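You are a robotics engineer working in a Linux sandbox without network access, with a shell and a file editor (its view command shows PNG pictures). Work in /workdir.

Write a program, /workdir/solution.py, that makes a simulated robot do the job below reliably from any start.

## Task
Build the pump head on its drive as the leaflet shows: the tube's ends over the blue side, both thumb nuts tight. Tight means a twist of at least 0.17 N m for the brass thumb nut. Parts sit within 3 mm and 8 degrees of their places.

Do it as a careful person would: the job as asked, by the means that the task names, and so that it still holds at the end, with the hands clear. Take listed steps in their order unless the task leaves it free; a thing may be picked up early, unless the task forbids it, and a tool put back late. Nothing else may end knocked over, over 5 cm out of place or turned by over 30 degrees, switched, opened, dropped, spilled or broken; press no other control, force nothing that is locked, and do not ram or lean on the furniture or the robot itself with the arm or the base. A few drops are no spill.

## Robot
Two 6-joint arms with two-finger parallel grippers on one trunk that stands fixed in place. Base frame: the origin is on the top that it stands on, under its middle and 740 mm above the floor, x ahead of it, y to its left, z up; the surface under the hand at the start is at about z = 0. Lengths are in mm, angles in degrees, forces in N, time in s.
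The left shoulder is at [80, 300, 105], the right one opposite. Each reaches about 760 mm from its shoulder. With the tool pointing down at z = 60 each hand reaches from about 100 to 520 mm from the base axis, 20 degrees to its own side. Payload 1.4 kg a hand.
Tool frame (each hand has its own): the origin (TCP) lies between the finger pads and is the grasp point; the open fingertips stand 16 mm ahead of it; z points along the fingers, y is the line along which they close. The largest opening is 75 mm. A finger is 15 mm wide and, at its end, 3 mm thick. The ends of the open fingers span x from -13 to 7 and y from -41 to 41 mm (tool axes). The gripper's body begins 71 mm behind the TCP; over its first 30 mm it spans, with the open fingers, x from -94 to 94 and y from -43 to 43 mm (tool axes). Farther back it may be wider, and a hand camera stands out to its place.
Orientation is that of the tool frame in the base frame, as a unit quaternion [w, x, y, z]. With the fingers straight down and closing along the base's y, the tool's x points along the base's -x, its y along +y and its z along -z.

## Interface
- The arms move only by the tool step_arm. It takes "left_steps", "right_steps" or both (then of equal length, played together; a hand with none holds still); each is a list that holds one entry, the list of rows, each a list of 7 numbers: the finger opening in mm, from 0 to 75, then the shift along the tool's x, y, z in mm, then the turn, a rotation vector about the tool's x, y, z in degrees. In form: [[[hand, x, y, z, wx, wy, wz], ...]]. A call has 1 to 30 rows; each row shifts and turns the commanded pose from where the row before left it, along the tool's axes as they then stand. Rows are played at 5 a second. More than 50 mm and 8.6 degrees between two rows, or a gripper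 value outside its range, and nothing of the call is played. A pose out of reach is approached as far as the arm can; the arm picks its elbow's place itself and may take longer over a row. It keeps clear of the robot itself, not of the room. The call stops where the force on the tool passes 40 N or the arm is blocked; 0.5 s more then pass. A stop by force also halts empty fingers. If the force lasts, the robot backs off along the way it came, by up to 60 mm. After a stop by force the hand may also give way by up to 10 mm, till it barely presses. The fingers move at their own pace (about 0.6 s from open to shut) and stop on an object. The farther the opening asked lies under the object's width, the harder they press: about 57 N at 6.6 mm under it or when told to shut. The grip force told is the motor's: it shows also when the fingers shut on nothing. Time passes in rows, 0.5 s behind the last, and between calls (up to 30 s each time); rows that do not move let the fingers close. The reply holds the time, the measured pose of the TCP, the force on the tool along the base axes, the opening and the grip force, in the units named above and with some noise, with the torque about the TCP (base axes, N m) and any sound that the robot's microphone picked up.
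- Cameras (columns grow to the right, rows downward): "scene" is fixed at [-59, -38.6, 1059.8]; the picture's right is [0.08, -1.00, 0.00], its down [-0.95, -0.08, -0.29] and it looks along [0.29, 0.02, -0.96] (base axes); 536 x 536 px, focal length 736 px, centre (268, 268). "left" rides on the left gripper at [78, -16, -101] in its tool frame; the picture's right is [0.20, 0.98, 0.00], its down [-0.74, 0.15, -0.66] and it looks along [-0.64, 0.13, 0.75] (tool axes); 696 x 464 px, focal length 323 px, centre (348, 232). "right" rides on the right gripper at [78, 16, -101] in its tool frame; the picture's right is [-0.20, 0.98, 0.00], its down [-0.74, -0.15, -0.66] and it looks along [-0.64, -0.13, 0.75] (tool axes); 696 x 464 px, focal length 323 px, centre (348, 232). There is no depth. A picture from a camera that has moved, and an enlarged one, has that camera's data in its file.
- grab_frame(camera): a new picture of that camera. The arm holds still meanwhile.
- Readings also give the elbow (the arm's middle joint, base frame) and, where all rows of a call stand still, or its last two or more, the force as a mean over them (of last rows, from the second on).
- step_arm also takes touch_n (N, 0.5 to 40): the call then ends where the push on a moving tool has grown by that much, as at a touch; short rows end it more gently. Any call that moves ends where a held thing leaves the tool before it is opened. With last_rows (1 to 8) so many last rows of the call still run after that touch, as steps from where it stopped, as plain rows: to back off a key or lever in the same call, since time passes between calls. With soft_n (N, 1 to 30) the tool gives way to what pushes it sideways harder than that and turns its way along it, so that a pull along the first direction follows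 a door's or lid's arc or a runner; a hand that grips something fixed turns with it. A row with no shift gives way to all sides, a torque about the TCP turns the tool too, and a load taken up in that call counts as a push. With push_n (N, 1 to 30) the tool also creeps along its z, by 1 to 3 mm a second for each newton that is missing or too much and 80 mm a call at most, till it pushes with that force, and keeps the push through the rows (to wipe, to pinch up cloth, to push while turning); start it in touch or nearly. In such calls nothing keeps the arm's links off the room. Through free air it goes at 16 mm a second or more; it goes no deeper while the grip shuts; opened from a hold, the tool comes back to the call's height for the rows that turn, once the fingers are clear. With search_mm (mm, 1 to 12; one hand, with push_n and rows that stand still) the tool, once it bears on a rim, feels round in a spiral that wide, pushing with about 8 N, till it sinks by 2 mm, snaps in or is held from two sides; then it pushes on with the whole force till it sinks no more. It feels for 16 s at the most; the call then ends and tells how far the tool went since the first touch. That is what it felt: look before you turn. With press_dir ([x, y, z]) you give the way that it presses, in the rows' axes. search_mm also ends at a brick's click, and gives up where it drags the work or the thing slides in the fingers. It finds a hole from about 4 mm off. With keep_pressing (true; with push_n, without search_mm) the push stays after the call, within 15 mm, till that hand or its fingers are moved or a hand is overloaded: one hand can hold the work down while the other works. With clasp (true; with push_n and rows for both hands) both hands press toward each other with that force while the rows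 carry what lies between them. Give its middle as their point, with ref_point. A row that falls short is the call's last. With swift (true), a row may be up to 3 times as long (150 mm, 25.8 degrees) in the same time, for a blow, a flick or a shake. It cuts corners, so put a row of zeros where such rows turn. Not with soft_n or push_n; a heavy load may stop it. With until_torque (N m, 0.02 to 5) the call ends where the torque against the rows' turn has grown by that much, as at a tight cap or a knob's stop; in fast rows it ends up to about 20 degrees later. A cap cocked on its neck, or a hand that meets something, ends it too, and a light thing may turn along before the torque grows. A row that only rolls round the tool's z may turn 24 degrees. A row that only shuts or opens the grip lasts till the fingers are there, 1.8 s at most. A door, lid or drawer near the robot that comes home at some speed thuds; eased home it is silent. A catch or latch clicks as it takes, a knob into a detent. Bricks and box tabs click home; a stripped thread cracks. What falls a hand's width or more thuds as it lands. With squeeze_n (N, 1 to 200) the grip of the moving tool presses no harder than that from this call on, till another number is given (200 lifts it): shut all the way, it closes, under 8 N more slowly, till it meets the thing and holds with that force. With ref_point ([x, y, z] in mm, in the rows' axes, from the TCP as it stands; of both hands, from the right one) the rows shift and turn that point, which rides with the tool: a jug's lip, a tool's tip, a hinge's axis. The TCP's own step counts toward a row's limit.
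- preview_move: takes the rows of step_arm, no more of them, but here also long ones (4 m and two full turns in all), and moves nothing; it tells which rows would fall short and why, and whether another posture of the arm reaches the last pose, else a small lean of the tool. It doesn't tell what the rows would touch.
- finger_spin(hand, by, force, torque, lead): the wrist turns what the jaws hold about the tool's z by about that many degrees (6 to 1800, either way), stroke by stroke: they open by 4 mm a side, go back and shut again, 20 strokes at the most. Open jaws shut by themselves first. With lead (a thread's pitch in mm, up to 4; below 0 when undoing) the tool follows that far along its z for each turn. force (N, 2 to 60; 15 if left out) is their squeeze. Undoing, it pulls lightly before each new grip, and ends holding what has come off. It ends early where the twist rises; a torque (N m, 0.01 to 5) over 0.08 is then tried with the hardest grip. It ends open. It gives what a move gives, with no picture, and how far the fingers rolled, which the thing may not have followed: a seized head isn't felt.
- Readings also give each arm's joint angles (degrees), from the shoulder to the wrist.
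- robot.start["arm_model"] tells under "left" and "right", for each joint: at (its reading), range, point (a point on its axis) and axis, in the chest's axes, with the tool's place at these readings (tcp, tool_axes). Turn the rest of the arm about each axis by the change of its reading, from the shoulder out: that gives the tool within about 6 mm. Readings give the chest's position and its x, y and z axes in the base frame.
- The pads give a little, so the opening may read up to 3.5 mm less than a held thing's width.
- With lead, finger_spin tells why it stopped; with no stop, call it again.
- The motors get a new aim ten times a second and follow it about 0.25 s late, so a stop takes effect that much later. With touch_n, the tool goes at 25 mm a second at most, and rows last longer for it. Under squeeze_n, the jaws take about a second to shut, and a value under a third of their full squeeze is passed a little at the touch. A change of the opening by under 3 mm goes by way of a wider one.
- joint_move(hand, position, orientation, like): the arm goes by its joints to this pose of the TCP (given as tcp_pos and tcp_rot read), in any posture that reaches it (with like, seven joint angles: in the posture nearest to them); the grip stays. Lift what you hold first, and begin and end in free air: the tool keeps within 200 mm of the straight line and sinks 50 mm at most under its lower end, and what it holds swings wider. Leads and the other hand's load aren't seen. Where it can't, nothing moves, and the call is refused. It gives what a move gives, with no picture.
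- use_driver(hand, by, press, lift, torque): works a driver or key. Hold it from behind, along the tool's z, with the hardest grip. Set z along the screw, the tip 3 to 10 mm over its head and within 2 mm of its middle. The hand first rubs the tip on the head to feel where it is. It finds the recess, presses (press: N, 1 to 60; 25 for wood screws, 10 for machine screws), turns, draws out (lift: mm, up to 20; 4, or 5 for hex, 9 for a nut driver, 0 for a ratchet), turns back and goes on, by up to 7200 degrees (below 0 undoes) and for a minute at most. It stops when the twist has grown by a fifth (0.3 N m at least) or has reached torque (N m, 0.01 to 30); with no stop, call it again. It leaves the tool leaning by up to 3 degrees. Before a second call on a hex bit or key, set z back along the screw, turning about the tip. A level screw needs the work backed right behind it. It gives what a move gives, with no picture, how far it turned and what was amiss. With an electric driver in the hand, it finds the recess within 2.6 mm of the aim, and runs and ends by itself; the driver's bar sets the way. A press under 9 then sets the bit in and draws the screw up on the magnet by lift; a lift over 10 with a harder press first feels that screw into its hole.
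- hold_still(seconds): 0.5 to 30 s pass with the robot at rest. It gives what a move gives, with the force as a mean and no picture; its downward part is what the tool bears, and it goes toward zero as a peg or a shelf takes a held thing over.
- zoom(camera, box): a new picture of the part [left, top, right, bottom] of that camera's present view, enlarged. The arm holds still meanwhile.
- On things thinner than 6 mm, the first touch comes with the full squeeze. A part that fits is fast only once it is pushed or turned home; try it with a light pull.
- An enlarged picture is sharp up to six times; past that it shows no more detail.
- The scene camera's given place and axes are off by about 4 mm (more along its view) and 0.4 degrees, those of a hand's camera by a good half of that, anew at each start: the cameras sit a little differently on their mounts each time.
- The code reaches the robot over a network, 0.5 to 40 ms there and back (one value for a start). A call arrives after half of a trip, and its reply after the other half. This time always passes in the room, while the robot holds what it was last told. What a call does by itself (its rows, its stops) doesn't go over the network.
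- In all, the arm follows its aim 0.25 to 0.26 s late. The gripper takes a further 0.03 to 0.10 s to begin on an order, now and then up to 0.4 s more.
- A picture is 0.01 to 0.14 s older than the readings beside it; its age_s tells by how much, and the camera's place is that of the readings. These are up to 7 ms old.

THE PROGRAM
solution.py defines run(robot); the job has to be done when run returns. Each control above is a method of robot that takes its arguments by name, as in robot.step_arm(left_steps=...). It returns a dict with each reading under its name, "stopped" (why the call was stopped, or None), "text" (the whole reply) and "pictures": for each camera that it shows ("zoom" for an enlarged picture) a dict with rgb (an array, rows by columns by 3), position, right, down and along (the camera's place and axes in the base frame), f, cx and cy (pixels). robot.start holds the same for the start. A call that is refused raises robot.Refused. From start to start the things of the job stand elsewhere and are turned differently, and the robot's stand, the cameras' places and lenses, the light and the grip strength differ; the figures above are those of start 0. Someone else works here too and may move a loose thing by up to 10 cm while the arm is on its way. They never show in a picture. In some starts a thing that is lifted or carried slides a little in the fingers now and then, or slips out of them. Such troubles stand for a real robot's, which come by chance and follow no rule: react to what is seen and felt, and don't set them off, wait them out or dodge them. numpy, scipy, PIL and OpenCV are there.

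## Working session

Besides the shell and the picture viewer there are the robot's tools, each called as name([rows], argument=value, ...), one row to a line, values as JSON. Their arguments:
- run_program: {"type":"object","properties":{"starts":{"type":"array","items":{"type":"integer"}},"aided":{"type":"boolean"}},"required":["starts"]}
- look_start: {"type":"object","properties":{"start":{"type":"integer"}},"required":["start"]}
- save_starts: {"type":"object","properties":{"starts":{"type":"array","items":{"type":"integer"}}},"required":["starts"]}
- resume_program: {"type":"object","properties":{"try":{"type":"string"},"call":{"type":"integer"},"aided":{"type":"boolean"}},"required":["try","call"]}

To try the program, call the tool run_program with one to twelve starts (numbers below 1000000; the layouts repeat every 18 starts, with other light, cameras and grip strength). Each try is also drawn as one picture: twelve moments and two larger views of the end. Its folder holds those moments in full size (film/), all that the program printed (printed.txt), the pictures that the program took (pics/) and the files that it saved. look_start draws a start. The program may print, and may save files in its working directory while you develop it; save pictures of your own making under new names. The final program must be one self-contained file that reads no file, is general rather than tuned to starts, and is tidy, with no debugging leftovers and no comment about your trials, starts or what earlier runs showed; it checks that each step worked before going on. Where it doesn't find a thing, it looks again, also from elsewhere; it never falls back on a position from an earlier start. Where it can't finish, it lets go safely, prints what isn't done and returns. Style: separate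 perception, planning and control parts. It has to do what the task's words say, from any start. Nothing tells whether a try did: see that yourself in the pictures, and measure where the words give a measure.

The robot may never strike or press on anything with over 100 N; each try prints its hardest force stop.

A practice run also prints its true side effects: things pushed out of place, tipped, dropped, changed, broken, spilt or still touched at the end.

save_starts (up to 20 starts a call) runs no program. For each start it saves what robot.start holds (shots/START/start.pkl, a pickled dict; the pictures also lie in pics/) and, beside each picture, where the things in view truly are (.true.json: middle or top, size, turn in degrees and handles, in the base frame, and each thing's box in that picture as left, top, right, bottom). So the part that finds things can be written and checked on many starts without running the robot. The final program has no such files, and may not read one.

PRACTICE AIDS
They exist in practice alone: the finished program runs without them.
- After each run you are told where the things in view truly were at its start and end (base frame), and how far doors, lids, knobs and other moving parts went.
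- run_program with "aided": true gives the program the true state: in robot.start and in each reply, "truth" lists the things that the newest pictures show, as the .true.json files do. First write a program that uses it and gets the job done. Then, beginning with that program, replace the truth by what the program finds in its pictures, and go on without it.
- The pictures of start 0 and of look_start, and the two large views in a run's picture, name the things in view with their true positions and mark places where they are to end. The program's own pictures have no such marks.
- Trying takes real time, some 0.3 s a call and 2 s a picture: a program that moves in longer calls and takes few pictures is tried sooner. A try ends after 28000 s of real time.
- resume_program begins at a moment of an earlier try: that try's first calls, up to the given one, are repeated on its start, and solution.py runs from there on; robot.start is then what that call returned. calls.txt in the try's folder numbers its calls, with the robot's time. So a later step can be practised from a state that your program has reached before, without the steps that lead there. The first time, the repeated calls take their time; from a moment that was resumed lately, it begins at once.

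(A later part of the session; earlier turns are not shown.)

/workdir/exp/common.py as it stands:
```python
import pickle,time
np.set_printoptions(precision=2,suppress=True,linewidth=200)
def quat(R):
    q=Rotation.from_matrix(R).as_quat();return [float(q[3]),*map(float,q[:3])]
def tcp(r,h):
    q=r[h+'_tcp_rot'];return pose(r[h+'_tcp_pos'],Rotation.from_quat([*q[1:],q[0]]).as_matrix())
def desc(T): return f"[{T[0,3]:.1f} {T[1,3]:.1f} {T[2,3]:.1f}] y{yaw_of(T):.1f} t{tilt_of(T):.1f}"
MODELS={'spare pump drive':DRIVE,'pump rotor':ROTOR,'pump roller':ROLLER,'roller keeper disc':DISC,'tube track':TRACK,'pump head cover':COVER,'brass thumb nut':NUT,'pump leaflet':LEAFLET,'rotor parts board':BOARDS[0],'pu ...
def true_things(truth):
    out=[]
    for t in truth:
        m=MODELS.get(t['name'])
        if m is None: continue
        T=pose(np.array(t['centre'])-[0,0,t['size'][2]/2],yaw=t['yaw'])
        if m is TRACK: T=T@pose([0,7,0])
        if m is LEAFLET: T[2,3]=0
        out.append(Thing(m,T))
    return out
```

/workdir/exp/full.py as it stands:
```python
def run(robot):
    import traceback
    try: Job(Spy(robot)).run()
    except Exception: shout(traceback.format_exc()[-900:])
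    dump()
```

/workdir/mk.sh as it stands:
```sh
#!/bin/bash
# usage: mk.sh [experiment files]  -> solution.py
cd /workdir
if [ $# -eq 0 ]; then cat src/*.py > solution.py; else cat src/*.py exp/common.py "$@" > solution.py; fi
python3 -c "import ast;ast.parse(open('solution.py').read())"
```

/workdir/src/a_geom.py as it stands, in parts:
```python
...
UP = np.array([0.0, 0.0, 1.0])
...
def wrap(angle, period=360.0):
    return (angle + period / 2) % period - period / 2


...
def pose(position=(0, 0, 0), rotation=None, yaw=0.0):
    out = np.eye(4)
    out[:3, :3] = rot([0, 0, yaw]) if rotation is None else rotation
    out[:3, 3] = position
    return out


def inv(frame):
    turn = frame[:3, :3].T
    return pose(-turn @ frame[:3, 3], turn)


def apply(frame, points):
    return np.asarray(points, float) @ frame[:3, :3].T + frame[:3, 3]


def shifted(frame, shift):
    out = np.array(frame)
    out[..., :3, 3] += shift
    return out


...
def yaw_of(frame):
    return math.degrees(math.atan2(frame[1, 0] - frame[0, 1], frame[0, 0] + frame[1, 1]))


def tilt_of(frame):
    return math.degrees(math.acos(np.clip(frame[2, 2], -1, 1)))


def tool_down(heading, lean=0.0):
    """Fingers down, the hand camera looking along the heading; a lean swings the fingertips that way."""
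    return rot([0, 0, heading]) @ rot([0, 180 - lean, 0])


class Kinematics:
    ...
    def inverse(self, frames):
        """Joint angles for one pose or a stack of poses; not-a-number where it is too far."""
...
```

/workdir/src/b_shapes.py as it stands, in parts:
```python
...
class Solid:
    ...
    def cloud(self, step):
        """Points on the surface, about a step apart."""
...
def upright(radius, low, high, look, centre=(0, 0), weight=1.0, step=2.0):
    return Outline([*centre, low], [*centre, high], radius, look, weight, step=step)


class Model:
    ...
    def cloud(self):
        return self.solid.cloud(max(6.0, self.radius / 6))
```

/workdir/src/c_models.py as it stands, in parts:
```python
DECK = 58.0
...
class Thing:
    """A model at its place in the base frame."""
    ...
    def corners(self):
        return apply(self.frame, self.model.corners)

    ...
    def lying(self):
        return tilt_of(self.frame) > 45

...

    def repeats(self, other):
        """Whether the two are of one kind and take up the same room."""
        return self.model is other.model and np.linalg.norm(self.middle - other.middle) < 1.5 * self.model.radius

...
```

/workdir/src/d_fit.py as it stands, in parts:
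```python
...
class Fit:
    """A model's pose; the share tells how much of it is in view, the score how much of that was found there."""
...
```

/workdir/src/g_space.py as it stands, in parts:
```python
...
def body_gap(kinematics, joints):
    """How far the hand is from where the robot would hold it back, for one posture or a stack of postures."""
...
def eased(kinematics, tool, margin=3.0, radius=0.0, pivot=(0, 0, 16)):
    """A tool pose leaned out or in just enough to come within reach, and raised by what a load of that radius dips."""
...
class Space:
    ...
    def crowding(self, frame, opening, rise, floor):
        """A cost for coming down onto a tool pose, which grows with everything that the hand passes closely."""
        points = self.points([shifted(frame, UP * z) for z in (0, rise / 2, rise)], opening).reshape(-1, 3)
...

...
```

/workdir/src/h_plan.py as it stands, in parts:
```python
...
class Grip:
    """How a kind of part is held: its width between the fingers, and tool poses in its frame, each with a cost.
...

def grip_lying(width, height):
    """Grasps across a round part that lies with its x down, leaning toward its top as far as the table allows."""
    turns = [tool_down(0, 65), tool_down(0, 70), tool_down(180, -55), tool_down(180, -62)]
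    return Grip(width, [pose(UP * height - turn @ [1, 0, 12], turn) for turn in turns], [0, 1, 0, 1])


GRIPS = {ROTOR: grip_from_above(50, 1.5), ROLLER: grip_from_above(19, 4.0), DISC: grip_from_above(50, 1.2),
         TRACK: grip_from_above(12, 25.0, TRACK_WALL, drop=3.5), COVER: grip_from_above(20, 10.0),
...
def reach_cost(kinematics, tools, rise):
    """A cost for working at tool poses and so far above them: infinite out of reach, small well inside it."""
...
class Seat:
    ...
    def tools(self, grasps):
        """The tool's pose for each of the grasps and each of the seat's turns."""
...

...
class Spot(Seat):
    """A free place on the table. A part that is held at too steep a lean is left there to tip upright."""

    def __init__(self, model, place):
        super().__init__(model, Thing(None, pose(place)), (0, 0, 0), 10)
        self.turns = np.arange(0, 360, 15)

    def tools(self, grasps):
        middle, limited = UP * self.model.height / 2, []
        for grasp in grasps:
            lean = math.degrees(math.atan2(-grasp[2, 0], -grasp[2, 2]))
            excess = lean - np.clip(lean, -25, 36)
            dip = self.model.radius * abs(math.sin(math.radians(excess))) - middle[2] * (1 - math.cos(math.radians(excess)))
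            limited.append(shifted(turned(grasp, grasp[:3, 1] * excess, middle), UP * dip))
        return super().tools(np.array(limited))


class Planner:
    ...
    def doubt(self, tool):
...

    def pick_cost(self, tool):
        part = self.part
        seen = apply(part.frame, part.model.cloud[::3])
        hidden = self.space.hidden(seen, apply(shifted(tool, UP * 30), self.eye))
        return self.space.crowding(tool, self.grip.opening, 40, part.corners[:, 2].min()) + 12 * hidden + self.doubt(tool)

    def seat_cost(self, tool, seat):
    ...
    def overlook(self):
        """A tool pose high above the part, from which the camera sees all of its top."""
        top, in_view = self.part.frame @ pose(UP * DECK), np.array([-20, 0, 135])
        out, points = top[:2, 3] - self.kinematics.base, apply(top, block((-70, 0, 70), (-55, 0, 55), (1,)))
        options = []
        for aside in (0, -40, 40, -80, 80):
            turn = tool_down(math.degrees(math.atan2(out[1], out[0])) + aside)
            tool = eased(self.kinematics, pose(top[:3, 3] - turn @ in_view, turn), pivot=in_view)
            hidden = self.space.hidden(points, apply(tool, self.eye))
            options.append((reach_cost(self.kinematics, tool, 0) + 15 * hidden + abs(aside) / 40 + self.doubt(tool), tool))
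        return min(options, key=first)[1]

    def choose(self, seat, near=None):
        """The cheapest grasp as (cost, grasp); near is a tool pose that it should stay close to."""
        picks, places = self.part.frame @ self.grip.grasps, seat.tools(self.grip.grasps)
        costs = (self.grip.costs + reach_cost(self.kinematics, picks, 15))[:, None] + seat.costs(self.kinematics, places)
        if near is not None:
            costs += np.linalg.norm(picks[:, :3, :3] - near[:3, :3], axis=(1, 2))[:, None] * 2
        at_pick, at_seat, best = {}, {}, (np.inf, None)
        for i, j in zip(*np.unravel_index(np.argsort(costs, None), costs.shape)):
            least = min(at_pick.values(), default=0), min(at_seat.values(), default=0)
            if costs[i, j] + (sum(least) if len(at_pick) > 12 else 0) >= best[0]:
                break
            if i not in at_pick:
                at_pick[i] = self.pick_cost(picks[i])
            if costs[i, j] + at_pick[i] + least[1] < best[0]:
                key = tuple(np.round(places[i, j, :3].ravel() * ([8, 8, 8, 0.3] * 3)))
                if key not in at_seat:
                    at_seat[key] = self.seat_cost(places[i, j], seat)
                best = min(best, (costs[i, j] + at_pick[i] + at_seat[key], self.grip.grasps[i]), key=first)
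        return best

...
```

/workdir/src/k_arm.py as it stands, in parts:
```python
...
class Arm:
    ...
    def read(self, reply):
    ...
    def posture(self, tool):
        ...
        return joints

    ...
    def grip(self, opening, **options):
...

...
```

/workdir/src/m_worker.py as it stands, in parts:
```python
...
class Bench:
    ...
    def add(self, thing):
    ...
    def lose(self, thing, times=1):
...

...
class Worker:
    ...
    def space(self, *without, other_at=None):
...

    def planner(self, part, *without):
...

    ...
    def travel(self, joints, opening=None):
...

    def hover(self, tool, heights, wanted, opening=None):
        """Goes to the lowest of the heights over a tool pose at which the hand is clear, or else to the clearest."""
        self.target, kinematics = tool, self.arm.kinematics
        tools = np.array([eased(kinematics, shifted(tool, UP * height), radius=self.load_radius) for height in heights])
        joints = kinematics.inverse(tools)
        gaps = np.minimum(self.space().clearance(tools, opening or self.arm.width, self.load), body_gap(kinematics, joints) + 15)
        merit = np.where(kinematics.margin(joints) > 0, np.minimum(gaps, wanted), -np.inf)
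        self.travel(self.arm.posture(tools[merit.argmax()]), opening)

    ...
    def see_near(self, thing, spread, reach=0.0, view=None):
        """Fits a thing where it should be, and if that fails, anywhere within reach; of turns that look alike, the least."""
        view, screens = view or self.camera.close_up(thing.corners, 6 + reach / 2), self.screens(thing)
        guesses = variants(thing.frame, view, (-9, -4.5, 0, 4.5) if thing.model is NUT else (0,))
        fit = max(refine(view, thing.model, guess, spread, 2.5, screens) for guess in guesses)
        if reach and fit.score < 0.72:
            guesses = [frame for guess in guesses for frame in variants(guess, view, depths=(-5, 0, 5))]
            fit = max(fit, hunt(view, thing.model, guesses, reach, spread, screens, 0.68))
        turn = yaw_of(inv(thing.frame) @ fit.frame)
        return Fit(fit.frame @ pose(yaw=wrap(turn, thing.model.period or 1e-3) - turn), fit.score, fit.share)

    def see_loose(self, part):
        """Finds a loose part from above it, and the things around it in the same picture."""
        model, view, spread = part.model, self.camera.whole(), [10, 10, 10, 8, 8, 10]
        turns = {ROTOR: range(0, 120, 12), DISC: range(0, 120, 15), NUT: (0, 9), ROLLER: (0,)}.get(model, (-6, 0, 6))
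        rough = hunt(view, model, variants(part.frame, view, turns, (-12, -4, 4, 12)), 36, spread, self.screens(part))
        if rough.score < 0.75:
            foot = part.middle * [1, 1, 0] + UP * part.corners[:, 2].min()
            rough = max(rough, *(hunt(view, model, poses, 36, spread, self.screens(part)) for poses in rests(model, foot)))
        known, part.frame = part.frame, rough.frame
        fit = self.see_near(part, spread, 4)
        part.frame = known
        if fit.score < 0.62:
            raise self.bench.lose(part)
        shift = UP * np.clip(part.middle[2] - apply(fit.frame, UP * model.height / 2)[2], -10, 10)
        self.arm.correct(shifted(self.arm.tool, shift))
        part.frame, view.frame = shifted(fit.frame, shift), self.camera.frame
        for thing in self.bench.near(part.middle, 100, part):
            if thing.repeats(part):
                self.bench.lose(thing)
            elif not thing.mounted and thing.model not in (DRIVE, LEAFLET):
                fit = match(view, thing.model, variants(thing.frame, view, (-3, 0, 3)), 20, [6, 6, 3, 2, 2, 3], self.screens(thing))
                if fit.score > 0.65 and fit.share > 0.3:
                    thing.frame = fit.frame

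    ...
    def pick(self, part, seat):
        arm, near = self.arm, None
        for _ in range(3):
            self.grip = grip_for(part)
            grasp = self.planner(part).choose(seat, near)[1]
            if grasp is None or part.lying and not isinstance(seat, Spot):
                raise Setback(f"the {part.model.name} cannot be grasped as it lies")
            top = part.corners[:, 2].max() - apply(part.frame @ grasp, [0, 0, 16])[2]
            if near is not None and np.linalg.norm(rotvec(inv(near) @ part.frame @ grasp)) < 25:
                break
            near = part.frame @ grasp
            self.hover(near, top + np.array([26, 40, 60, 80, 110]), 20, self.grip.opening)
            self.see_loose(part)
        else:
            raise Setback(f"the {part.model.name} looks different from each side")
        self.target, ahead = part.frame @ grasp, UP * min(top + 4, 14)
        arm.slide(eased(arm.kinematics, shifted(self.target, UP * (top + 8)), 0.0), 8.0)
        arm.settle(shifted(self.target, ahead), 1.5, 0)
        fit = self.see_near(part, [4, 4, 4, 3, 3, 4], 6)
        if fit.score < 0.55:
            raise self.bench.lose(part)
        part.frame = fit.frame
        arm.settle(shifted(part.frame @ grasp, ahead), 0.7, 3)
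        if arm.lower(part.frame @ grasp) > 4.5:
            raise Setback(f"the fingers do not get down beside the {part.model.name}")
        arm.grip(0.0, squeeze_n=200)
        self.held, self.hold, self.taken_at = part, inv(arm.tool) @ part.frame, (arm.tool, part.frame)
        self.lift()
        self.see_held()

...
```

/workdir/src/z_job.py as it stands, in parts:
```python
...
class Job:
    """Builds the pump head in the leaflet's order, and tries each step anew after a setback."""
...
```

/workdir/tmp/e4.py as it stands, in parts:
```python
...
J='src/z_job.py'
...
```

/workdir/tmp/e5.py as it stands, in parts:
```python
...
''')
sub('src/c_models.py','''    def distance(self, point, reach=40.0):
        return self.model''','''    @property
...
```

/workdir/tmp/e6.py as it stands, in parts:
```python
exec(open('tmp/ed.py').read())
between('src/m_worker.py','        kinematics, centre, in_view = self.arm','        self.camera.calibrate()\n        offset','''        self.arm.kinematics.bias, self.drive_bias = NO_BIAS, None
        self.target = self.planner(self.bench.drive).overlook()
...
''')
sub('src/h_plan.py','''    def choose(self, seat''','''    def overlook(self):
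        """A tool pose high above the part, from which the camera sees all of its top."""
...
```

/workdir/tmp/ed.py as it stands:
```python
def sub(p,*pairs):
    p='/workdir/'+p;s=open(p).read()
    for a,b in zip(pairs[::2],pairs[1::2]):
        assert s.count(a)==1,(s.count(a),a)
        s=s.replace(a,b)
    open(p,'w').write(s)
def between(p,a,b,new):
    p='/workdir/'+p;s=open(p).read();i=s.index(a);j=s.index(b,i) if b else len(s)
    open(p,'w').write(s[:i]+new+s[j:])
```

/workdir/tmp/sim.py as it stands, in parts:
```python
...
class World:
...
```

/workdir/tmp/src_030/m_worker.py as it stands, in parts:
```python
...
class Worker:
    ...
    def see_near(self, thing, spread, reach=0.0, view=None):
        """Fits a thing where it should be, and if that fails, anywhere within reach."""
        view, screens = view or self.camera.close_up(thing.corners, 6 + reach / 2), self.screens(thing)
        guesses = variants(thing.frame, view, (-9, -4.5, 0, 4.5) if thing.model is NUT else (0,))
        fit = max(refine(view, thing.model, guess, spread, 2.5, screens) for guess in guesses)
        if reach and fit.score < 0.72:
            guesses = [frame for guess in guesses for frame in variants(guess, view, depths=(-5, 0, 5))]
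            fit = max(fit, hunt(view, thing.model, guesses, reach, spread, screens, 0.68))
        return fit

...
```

```bash
cd /workdir && export OMP_NUM_THREADS=1 OPENBLAS_NUM_THREADS=1 && cat > tmp/e7.py <<'E'
exec(open('tmp/ed.py').read())
between('src/h_plan.py','def grip_lying(','GRIPS = {','''def grip_lying(width, height):
    """Grasps across a round part that lies with its x down: leaning toward its top, or as a last resort from above."""
    turns = [tool_down(*way) for way in ((0, 65), (0, 70), (180, -55), (180, -62), (0, 90), (180, -90), (0, 105), (180, -105))]
    return Grip(width, [pose(UP * height - turn @ [1, 0, 12], turn) for turn in turns], [0, 1, 0, 1, 15, 15, 16, 16])


''')
sub('src/h_plan.py','''A part that is held at too steep a lean is left there to tip upright."""''','''A part held at too steep a lean is left there to tip upright, or if steeper still, lying."""''',
'''            excess = lean - np.clip(lean, -25, 36)
''','''            excess = lean - np.clip(lean, -25, 36) if -66 < lean < 77 else math.copysign(90, lean)
''',
'''        part = self.part
        seen = apply(part.frame, part.model.cloud[::3])
        hidden = self.space.hidden(seen, apply(shifted(tool, UP * 30), self.eye))
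        return self.space.crowding(tool, self.grip.opening, 40, part.corners[:, 2].min()) + 12 * hidden + self.doubt(tool)
''','''        hidden = self.hidden(shifted(tool, UP * 30))
        cost = 12 * hidden + (40 * self.hidden(shifted(tool, UP * 120)) if hidden else 0)
        return cost + self.space.crowding(tool, self.grip.opening, 40, self.part.corners[:, 2].min()) + self.doubt(tool)
''',
'''    def pick_cost(self''','''    def hidden(self, tool):
        """The share of the part that the hand's camera cannot see."""
        return self.space.hidden(apply(self.part.frame, self.part.model.cloud[::3]), apply(tool, self.eye))

    def pick_cost(self''',
'axis=(1, 2))[:, None] * 2','axis=(1, 2))[:, None] * 5')
between('src/h_plan.py','        top, in_view = self.part.frame','        return min(options, key=first)[1]','''        top, in_view = apply(self.part.frame, UP * DECK), np.array([-20, 0, 135])
        out, options = top[:2] - self.kinematics.base, []
        for aside in (0, -40, 40, -80, 80):
            turn = tool_down(math.degrees(math.atan2(out[1], out[0])) + aside)
            tool = eased(self.kinematics, pose(top - turn @ in_view, turn), pivot=in_view)
            options.append((reach_cost(self.kinematics, tool, 0) + 15 * self.hidden(tool) + abs(aside) / 40 + self.doubt(tool), tool))
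''')
sub('src/m_worker.py','''    def hover(self, tool, heights, wanted, opening=None):
        """Goes to the lowest of the heights over a tool pose at which the hand is clear, or else to the clearest."""''','''    def hover(self, tool, heights, wanted, opening=None, sight=None):
        """Goes to the lowest of the heights over a tool pose at which the hand is clear, with a part in sight if given."""''',
'''        self.travel(self.arm.posture(tools[merit.argmax()]), opening)''','''        if sight is not None:
            merit -= [30 * max(self.planner(sight).hidden(frame) - 0.3, 0) for frame in tools]
        self.travel(self.arm.posture(tools[merit.argmax()]), opening)''',
'20, self.grip.opening)\n','20, self.grip.opening, part)\n',
'''        fit = self.see_near(part, [4, 4, 4, 3, 3, 4], 6)
        if fit.score < 0.55:
            raise self.bench.lose(part)
        part.frame = fit.frame
''','''        fit = self.see_near(part, [4, 4, 4, 3, 3, 4], 6)
        if fit.score > 0.55 and fit.share > 0.2:
            part.frame = fit.frame
        elif self.planner(part).hidden(arm.tool) < 0.5:
            raise self.bench.lose(part)
''',
'''        turn = yaw_of(inv(thing.frame) @ fit.frame)
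        return Fit(fit.frame @ pose(yaw=wrap(turn, thing.model.period or 1e-3) - turn), fit.score, fit.share)
''','''        return Fit(thing.least_turned(fit.frame), fit.score, fit.share)
''',
'''anywhere within reach; of turns that look alike, the least."""''','''anywhere within reach."""''',
'known, part.frame = part.frame, rough.frame','known, part.frame = part.frame, part.least_turned(rough.frame)')
sub('src/c_models.py','''    def repeats(self, other):''','''    def least_turned(self, frame):
        """Among the poses that look like the given one, the one that is least turned from the thing's own."""
        change = inv(self.frame) @ frame
        turn = yaw_of(change) if tilt_of(change) < 20 else 0.0
        return frame @ pose(yaw=math.remainder(turn, self.model.period or 1e-3) - turn)

    def repeats(self, other):''')
E
python3 tmp/e7.py; cat > tmp/t15.py <<'E'
import sys;sys.argv=sys.argv[:1]
exec(open('/workdir/tmp/sim.py').read())
W=World(118,0);J=Job(W)
for t in W.T: J.bench.add(Thing(t.model,t.frame))
w=J.workers[0];P=w.planner(J.bench.drive);k=P.kinematics
top, in_view = apply(P.part.frame, UP * DECK), np.array([-20, 0, 135]);out=top[:2]-k.base
for aside in (0,-40,40,-80,80):
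    turn = tool_down(math.degrees(math.atan2(out[1], out[0])) + aside)
    tool = eased(k, pose(top - turn @ in_view, turn), pivot=in_view);q=k.inverse(tool)
    print(aside,q.round(),reach_cost(k,tool,0),body_gap(k,q),P.hidden(tool),apply(tool,P.eye).round())
print(k.limits)
E
python3 tmp/t15.py
```

```text
0 [ 37. -48. 120.  85.  90.  -0.] 3.8221862551089423 14.001641715339005 0.55 [ 33. 299. 236.]
-40 [ 41. -18. 104.  94.  90. -35.] inf 57.24621593919623 0.0 [150. 296. 294.]
40 [ 32. -18. 104.  94.  90.  35.] inf 68.75488676745645 0.0 [ 92. 181. 294.]
-80 [ 45. -20. 105.  95.  90. -72.] inf 69.92255871187801 0.0 [219. 300. 294.]
80 [ 28. -20. 105.  95.  90.  72.] inf 69.92830146776905 0.0 [130. 124. 294.]
[[-148.  173.]
 [ -88.  118.]
 [   2.  175.]
 [ -88.   88.]
 [   2.  178.]
 [-118.  118.]]
```

```bash
cd /workdir && export OMP_NUM_THREADS=1 OPENBLAS_NUM_THREADS=1 && cat > tmp/e8.py <<'E'
exec(open('tmp/ed.py').read())
between('src/h_plan.py','        top, in_view = apply(self.part.frame','        return min(options, key=first)[1]','''        top, options = apply(self.part.frame, UP * DECK), []
        x, y = top[:2] - self.kinematics.base
        for aside, nearer in itertools.product((0, -40, 40, -80, 80), (0, 45)):
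            turn, in_view = tool_down(math.degrees(math.atan2(y, x)) + aside), np.array([-20, 0, 135 - nearer])
            tool = eased(self.kinematics, pose(top - turn @ in_view, turn), pivot=in_view)
            cost = reach_cost(self.kinematics, tool, 0) + 15 * self.hidden(tool) + self.doubt(tool)
            options.append((cost + abs(aside) / 40 + nearer / 15, tool))
''')
E
python3 tmp/e8.py; time timeout 570 python3 tmp/sim.py -f 0.5 118 128 129 134 135 136 140 144 2>&1 | cut -c1-620
```

```text
128 ok 818s cpu 43  SLIP rotor [446.  28.  15.]  drive gap 28; SLIP roller [448. 312.  10.] lying drive gap 99; SLIP cover [196.  72.  12.]  drive gap 99 
118 ok 1125s cpu 98  SLIP rotor [229. 404.  22.]  drive gap 99; SLIP roller [140. 126.  10.] lying drive gap 16; FALSE roller [ 243. -350.    8.]; ! the roller is not where it was @pick; SLIP roller [119.  73.  10.] lying drive gap 74; SLIP roller [142.  -0.  10.] lying drive gap 99; SLIP disc [365. 311.  10.]  drive gap 97; SLIP nut [247. 280.   7.]  drive gap 18 [hand-drive pick 12] [hand-drive pick/lift 8]
129 ok 1085s cpu 59  FALSE nut [412.  58.   8.]; SLIP roller [197. 115.   8.]  drive gap 28; ! the nut is not where it was @pick; SLIP nut [ 297. -380.   14.]  drive gap 99 
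135 ok 875s cpu 38  SLIP roller [406. 107.   8.]  drive gap 71; SLIP disc [410. -62.   4.]  drive gap 31; SLIP cover [140. -90.  12.]  drive gap 99 
134 ok 1118s cpu 83  ! the roller cannot be grasped as it lies @pick x3; SLIP disc [423. 369.  10.]  drive gap 99; SLIP track [249. 304.  23.]  drive gap 99; SLIP track [275. 265.  17.]  drive gap 59; SLIP cover [412.  49.  12.]  drive gap 64; SLIP nut [312.  80.  12.] lying drive gap 9 [hand-track leave/release 2] [hand-housing board pick 2]
136 ok 988s cpu 60  SLIP roller [237. 157.  14.]  drive gap 99; SLIP track [ 209. -282.   23.]  drive gap 99; SLIP track [ 232. -282.   23.]  drive gap 98; SLIP track [419. -26.  17.]  drive gap 65; SLIP nut [ 272. -200.   12.] lying drive gap 12; SLIP nut [104. -29.   8.]  drive gap 99 [hand-drive pick/travel 3] [hand-drive pick 8] [hand-cover pick 2] [hand-drive pick/lift 4]
140 ok 741s cpu 32  SLIP roller [282. 151.  10.] lying drive gap 19; SLIP roller [242.  -6.   8.]  drive gap 51; ! the disc is not where it was @pick 
144 ok 797s cpu 40  SLIP rotor [139. -45.  16.]  drive gap 99; SLIP rotor [308.  99.  15.]  drive gap 25; SLIP rotor [328.  72.  16.]  drive gap 56; SLIP rotor [293.  70.  16.]  drive gap 27 [rotor-drive pick/lift 5]
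real	4m0.968s
user	7m18.259s
sys	0m11.054s
```

```bash
cd /workdir && ./mk.sh exp/trace.py exp/full.py && rm -rf tmp/src_035 && cp -r src tmp/src_035
```

```text
(no output)
```

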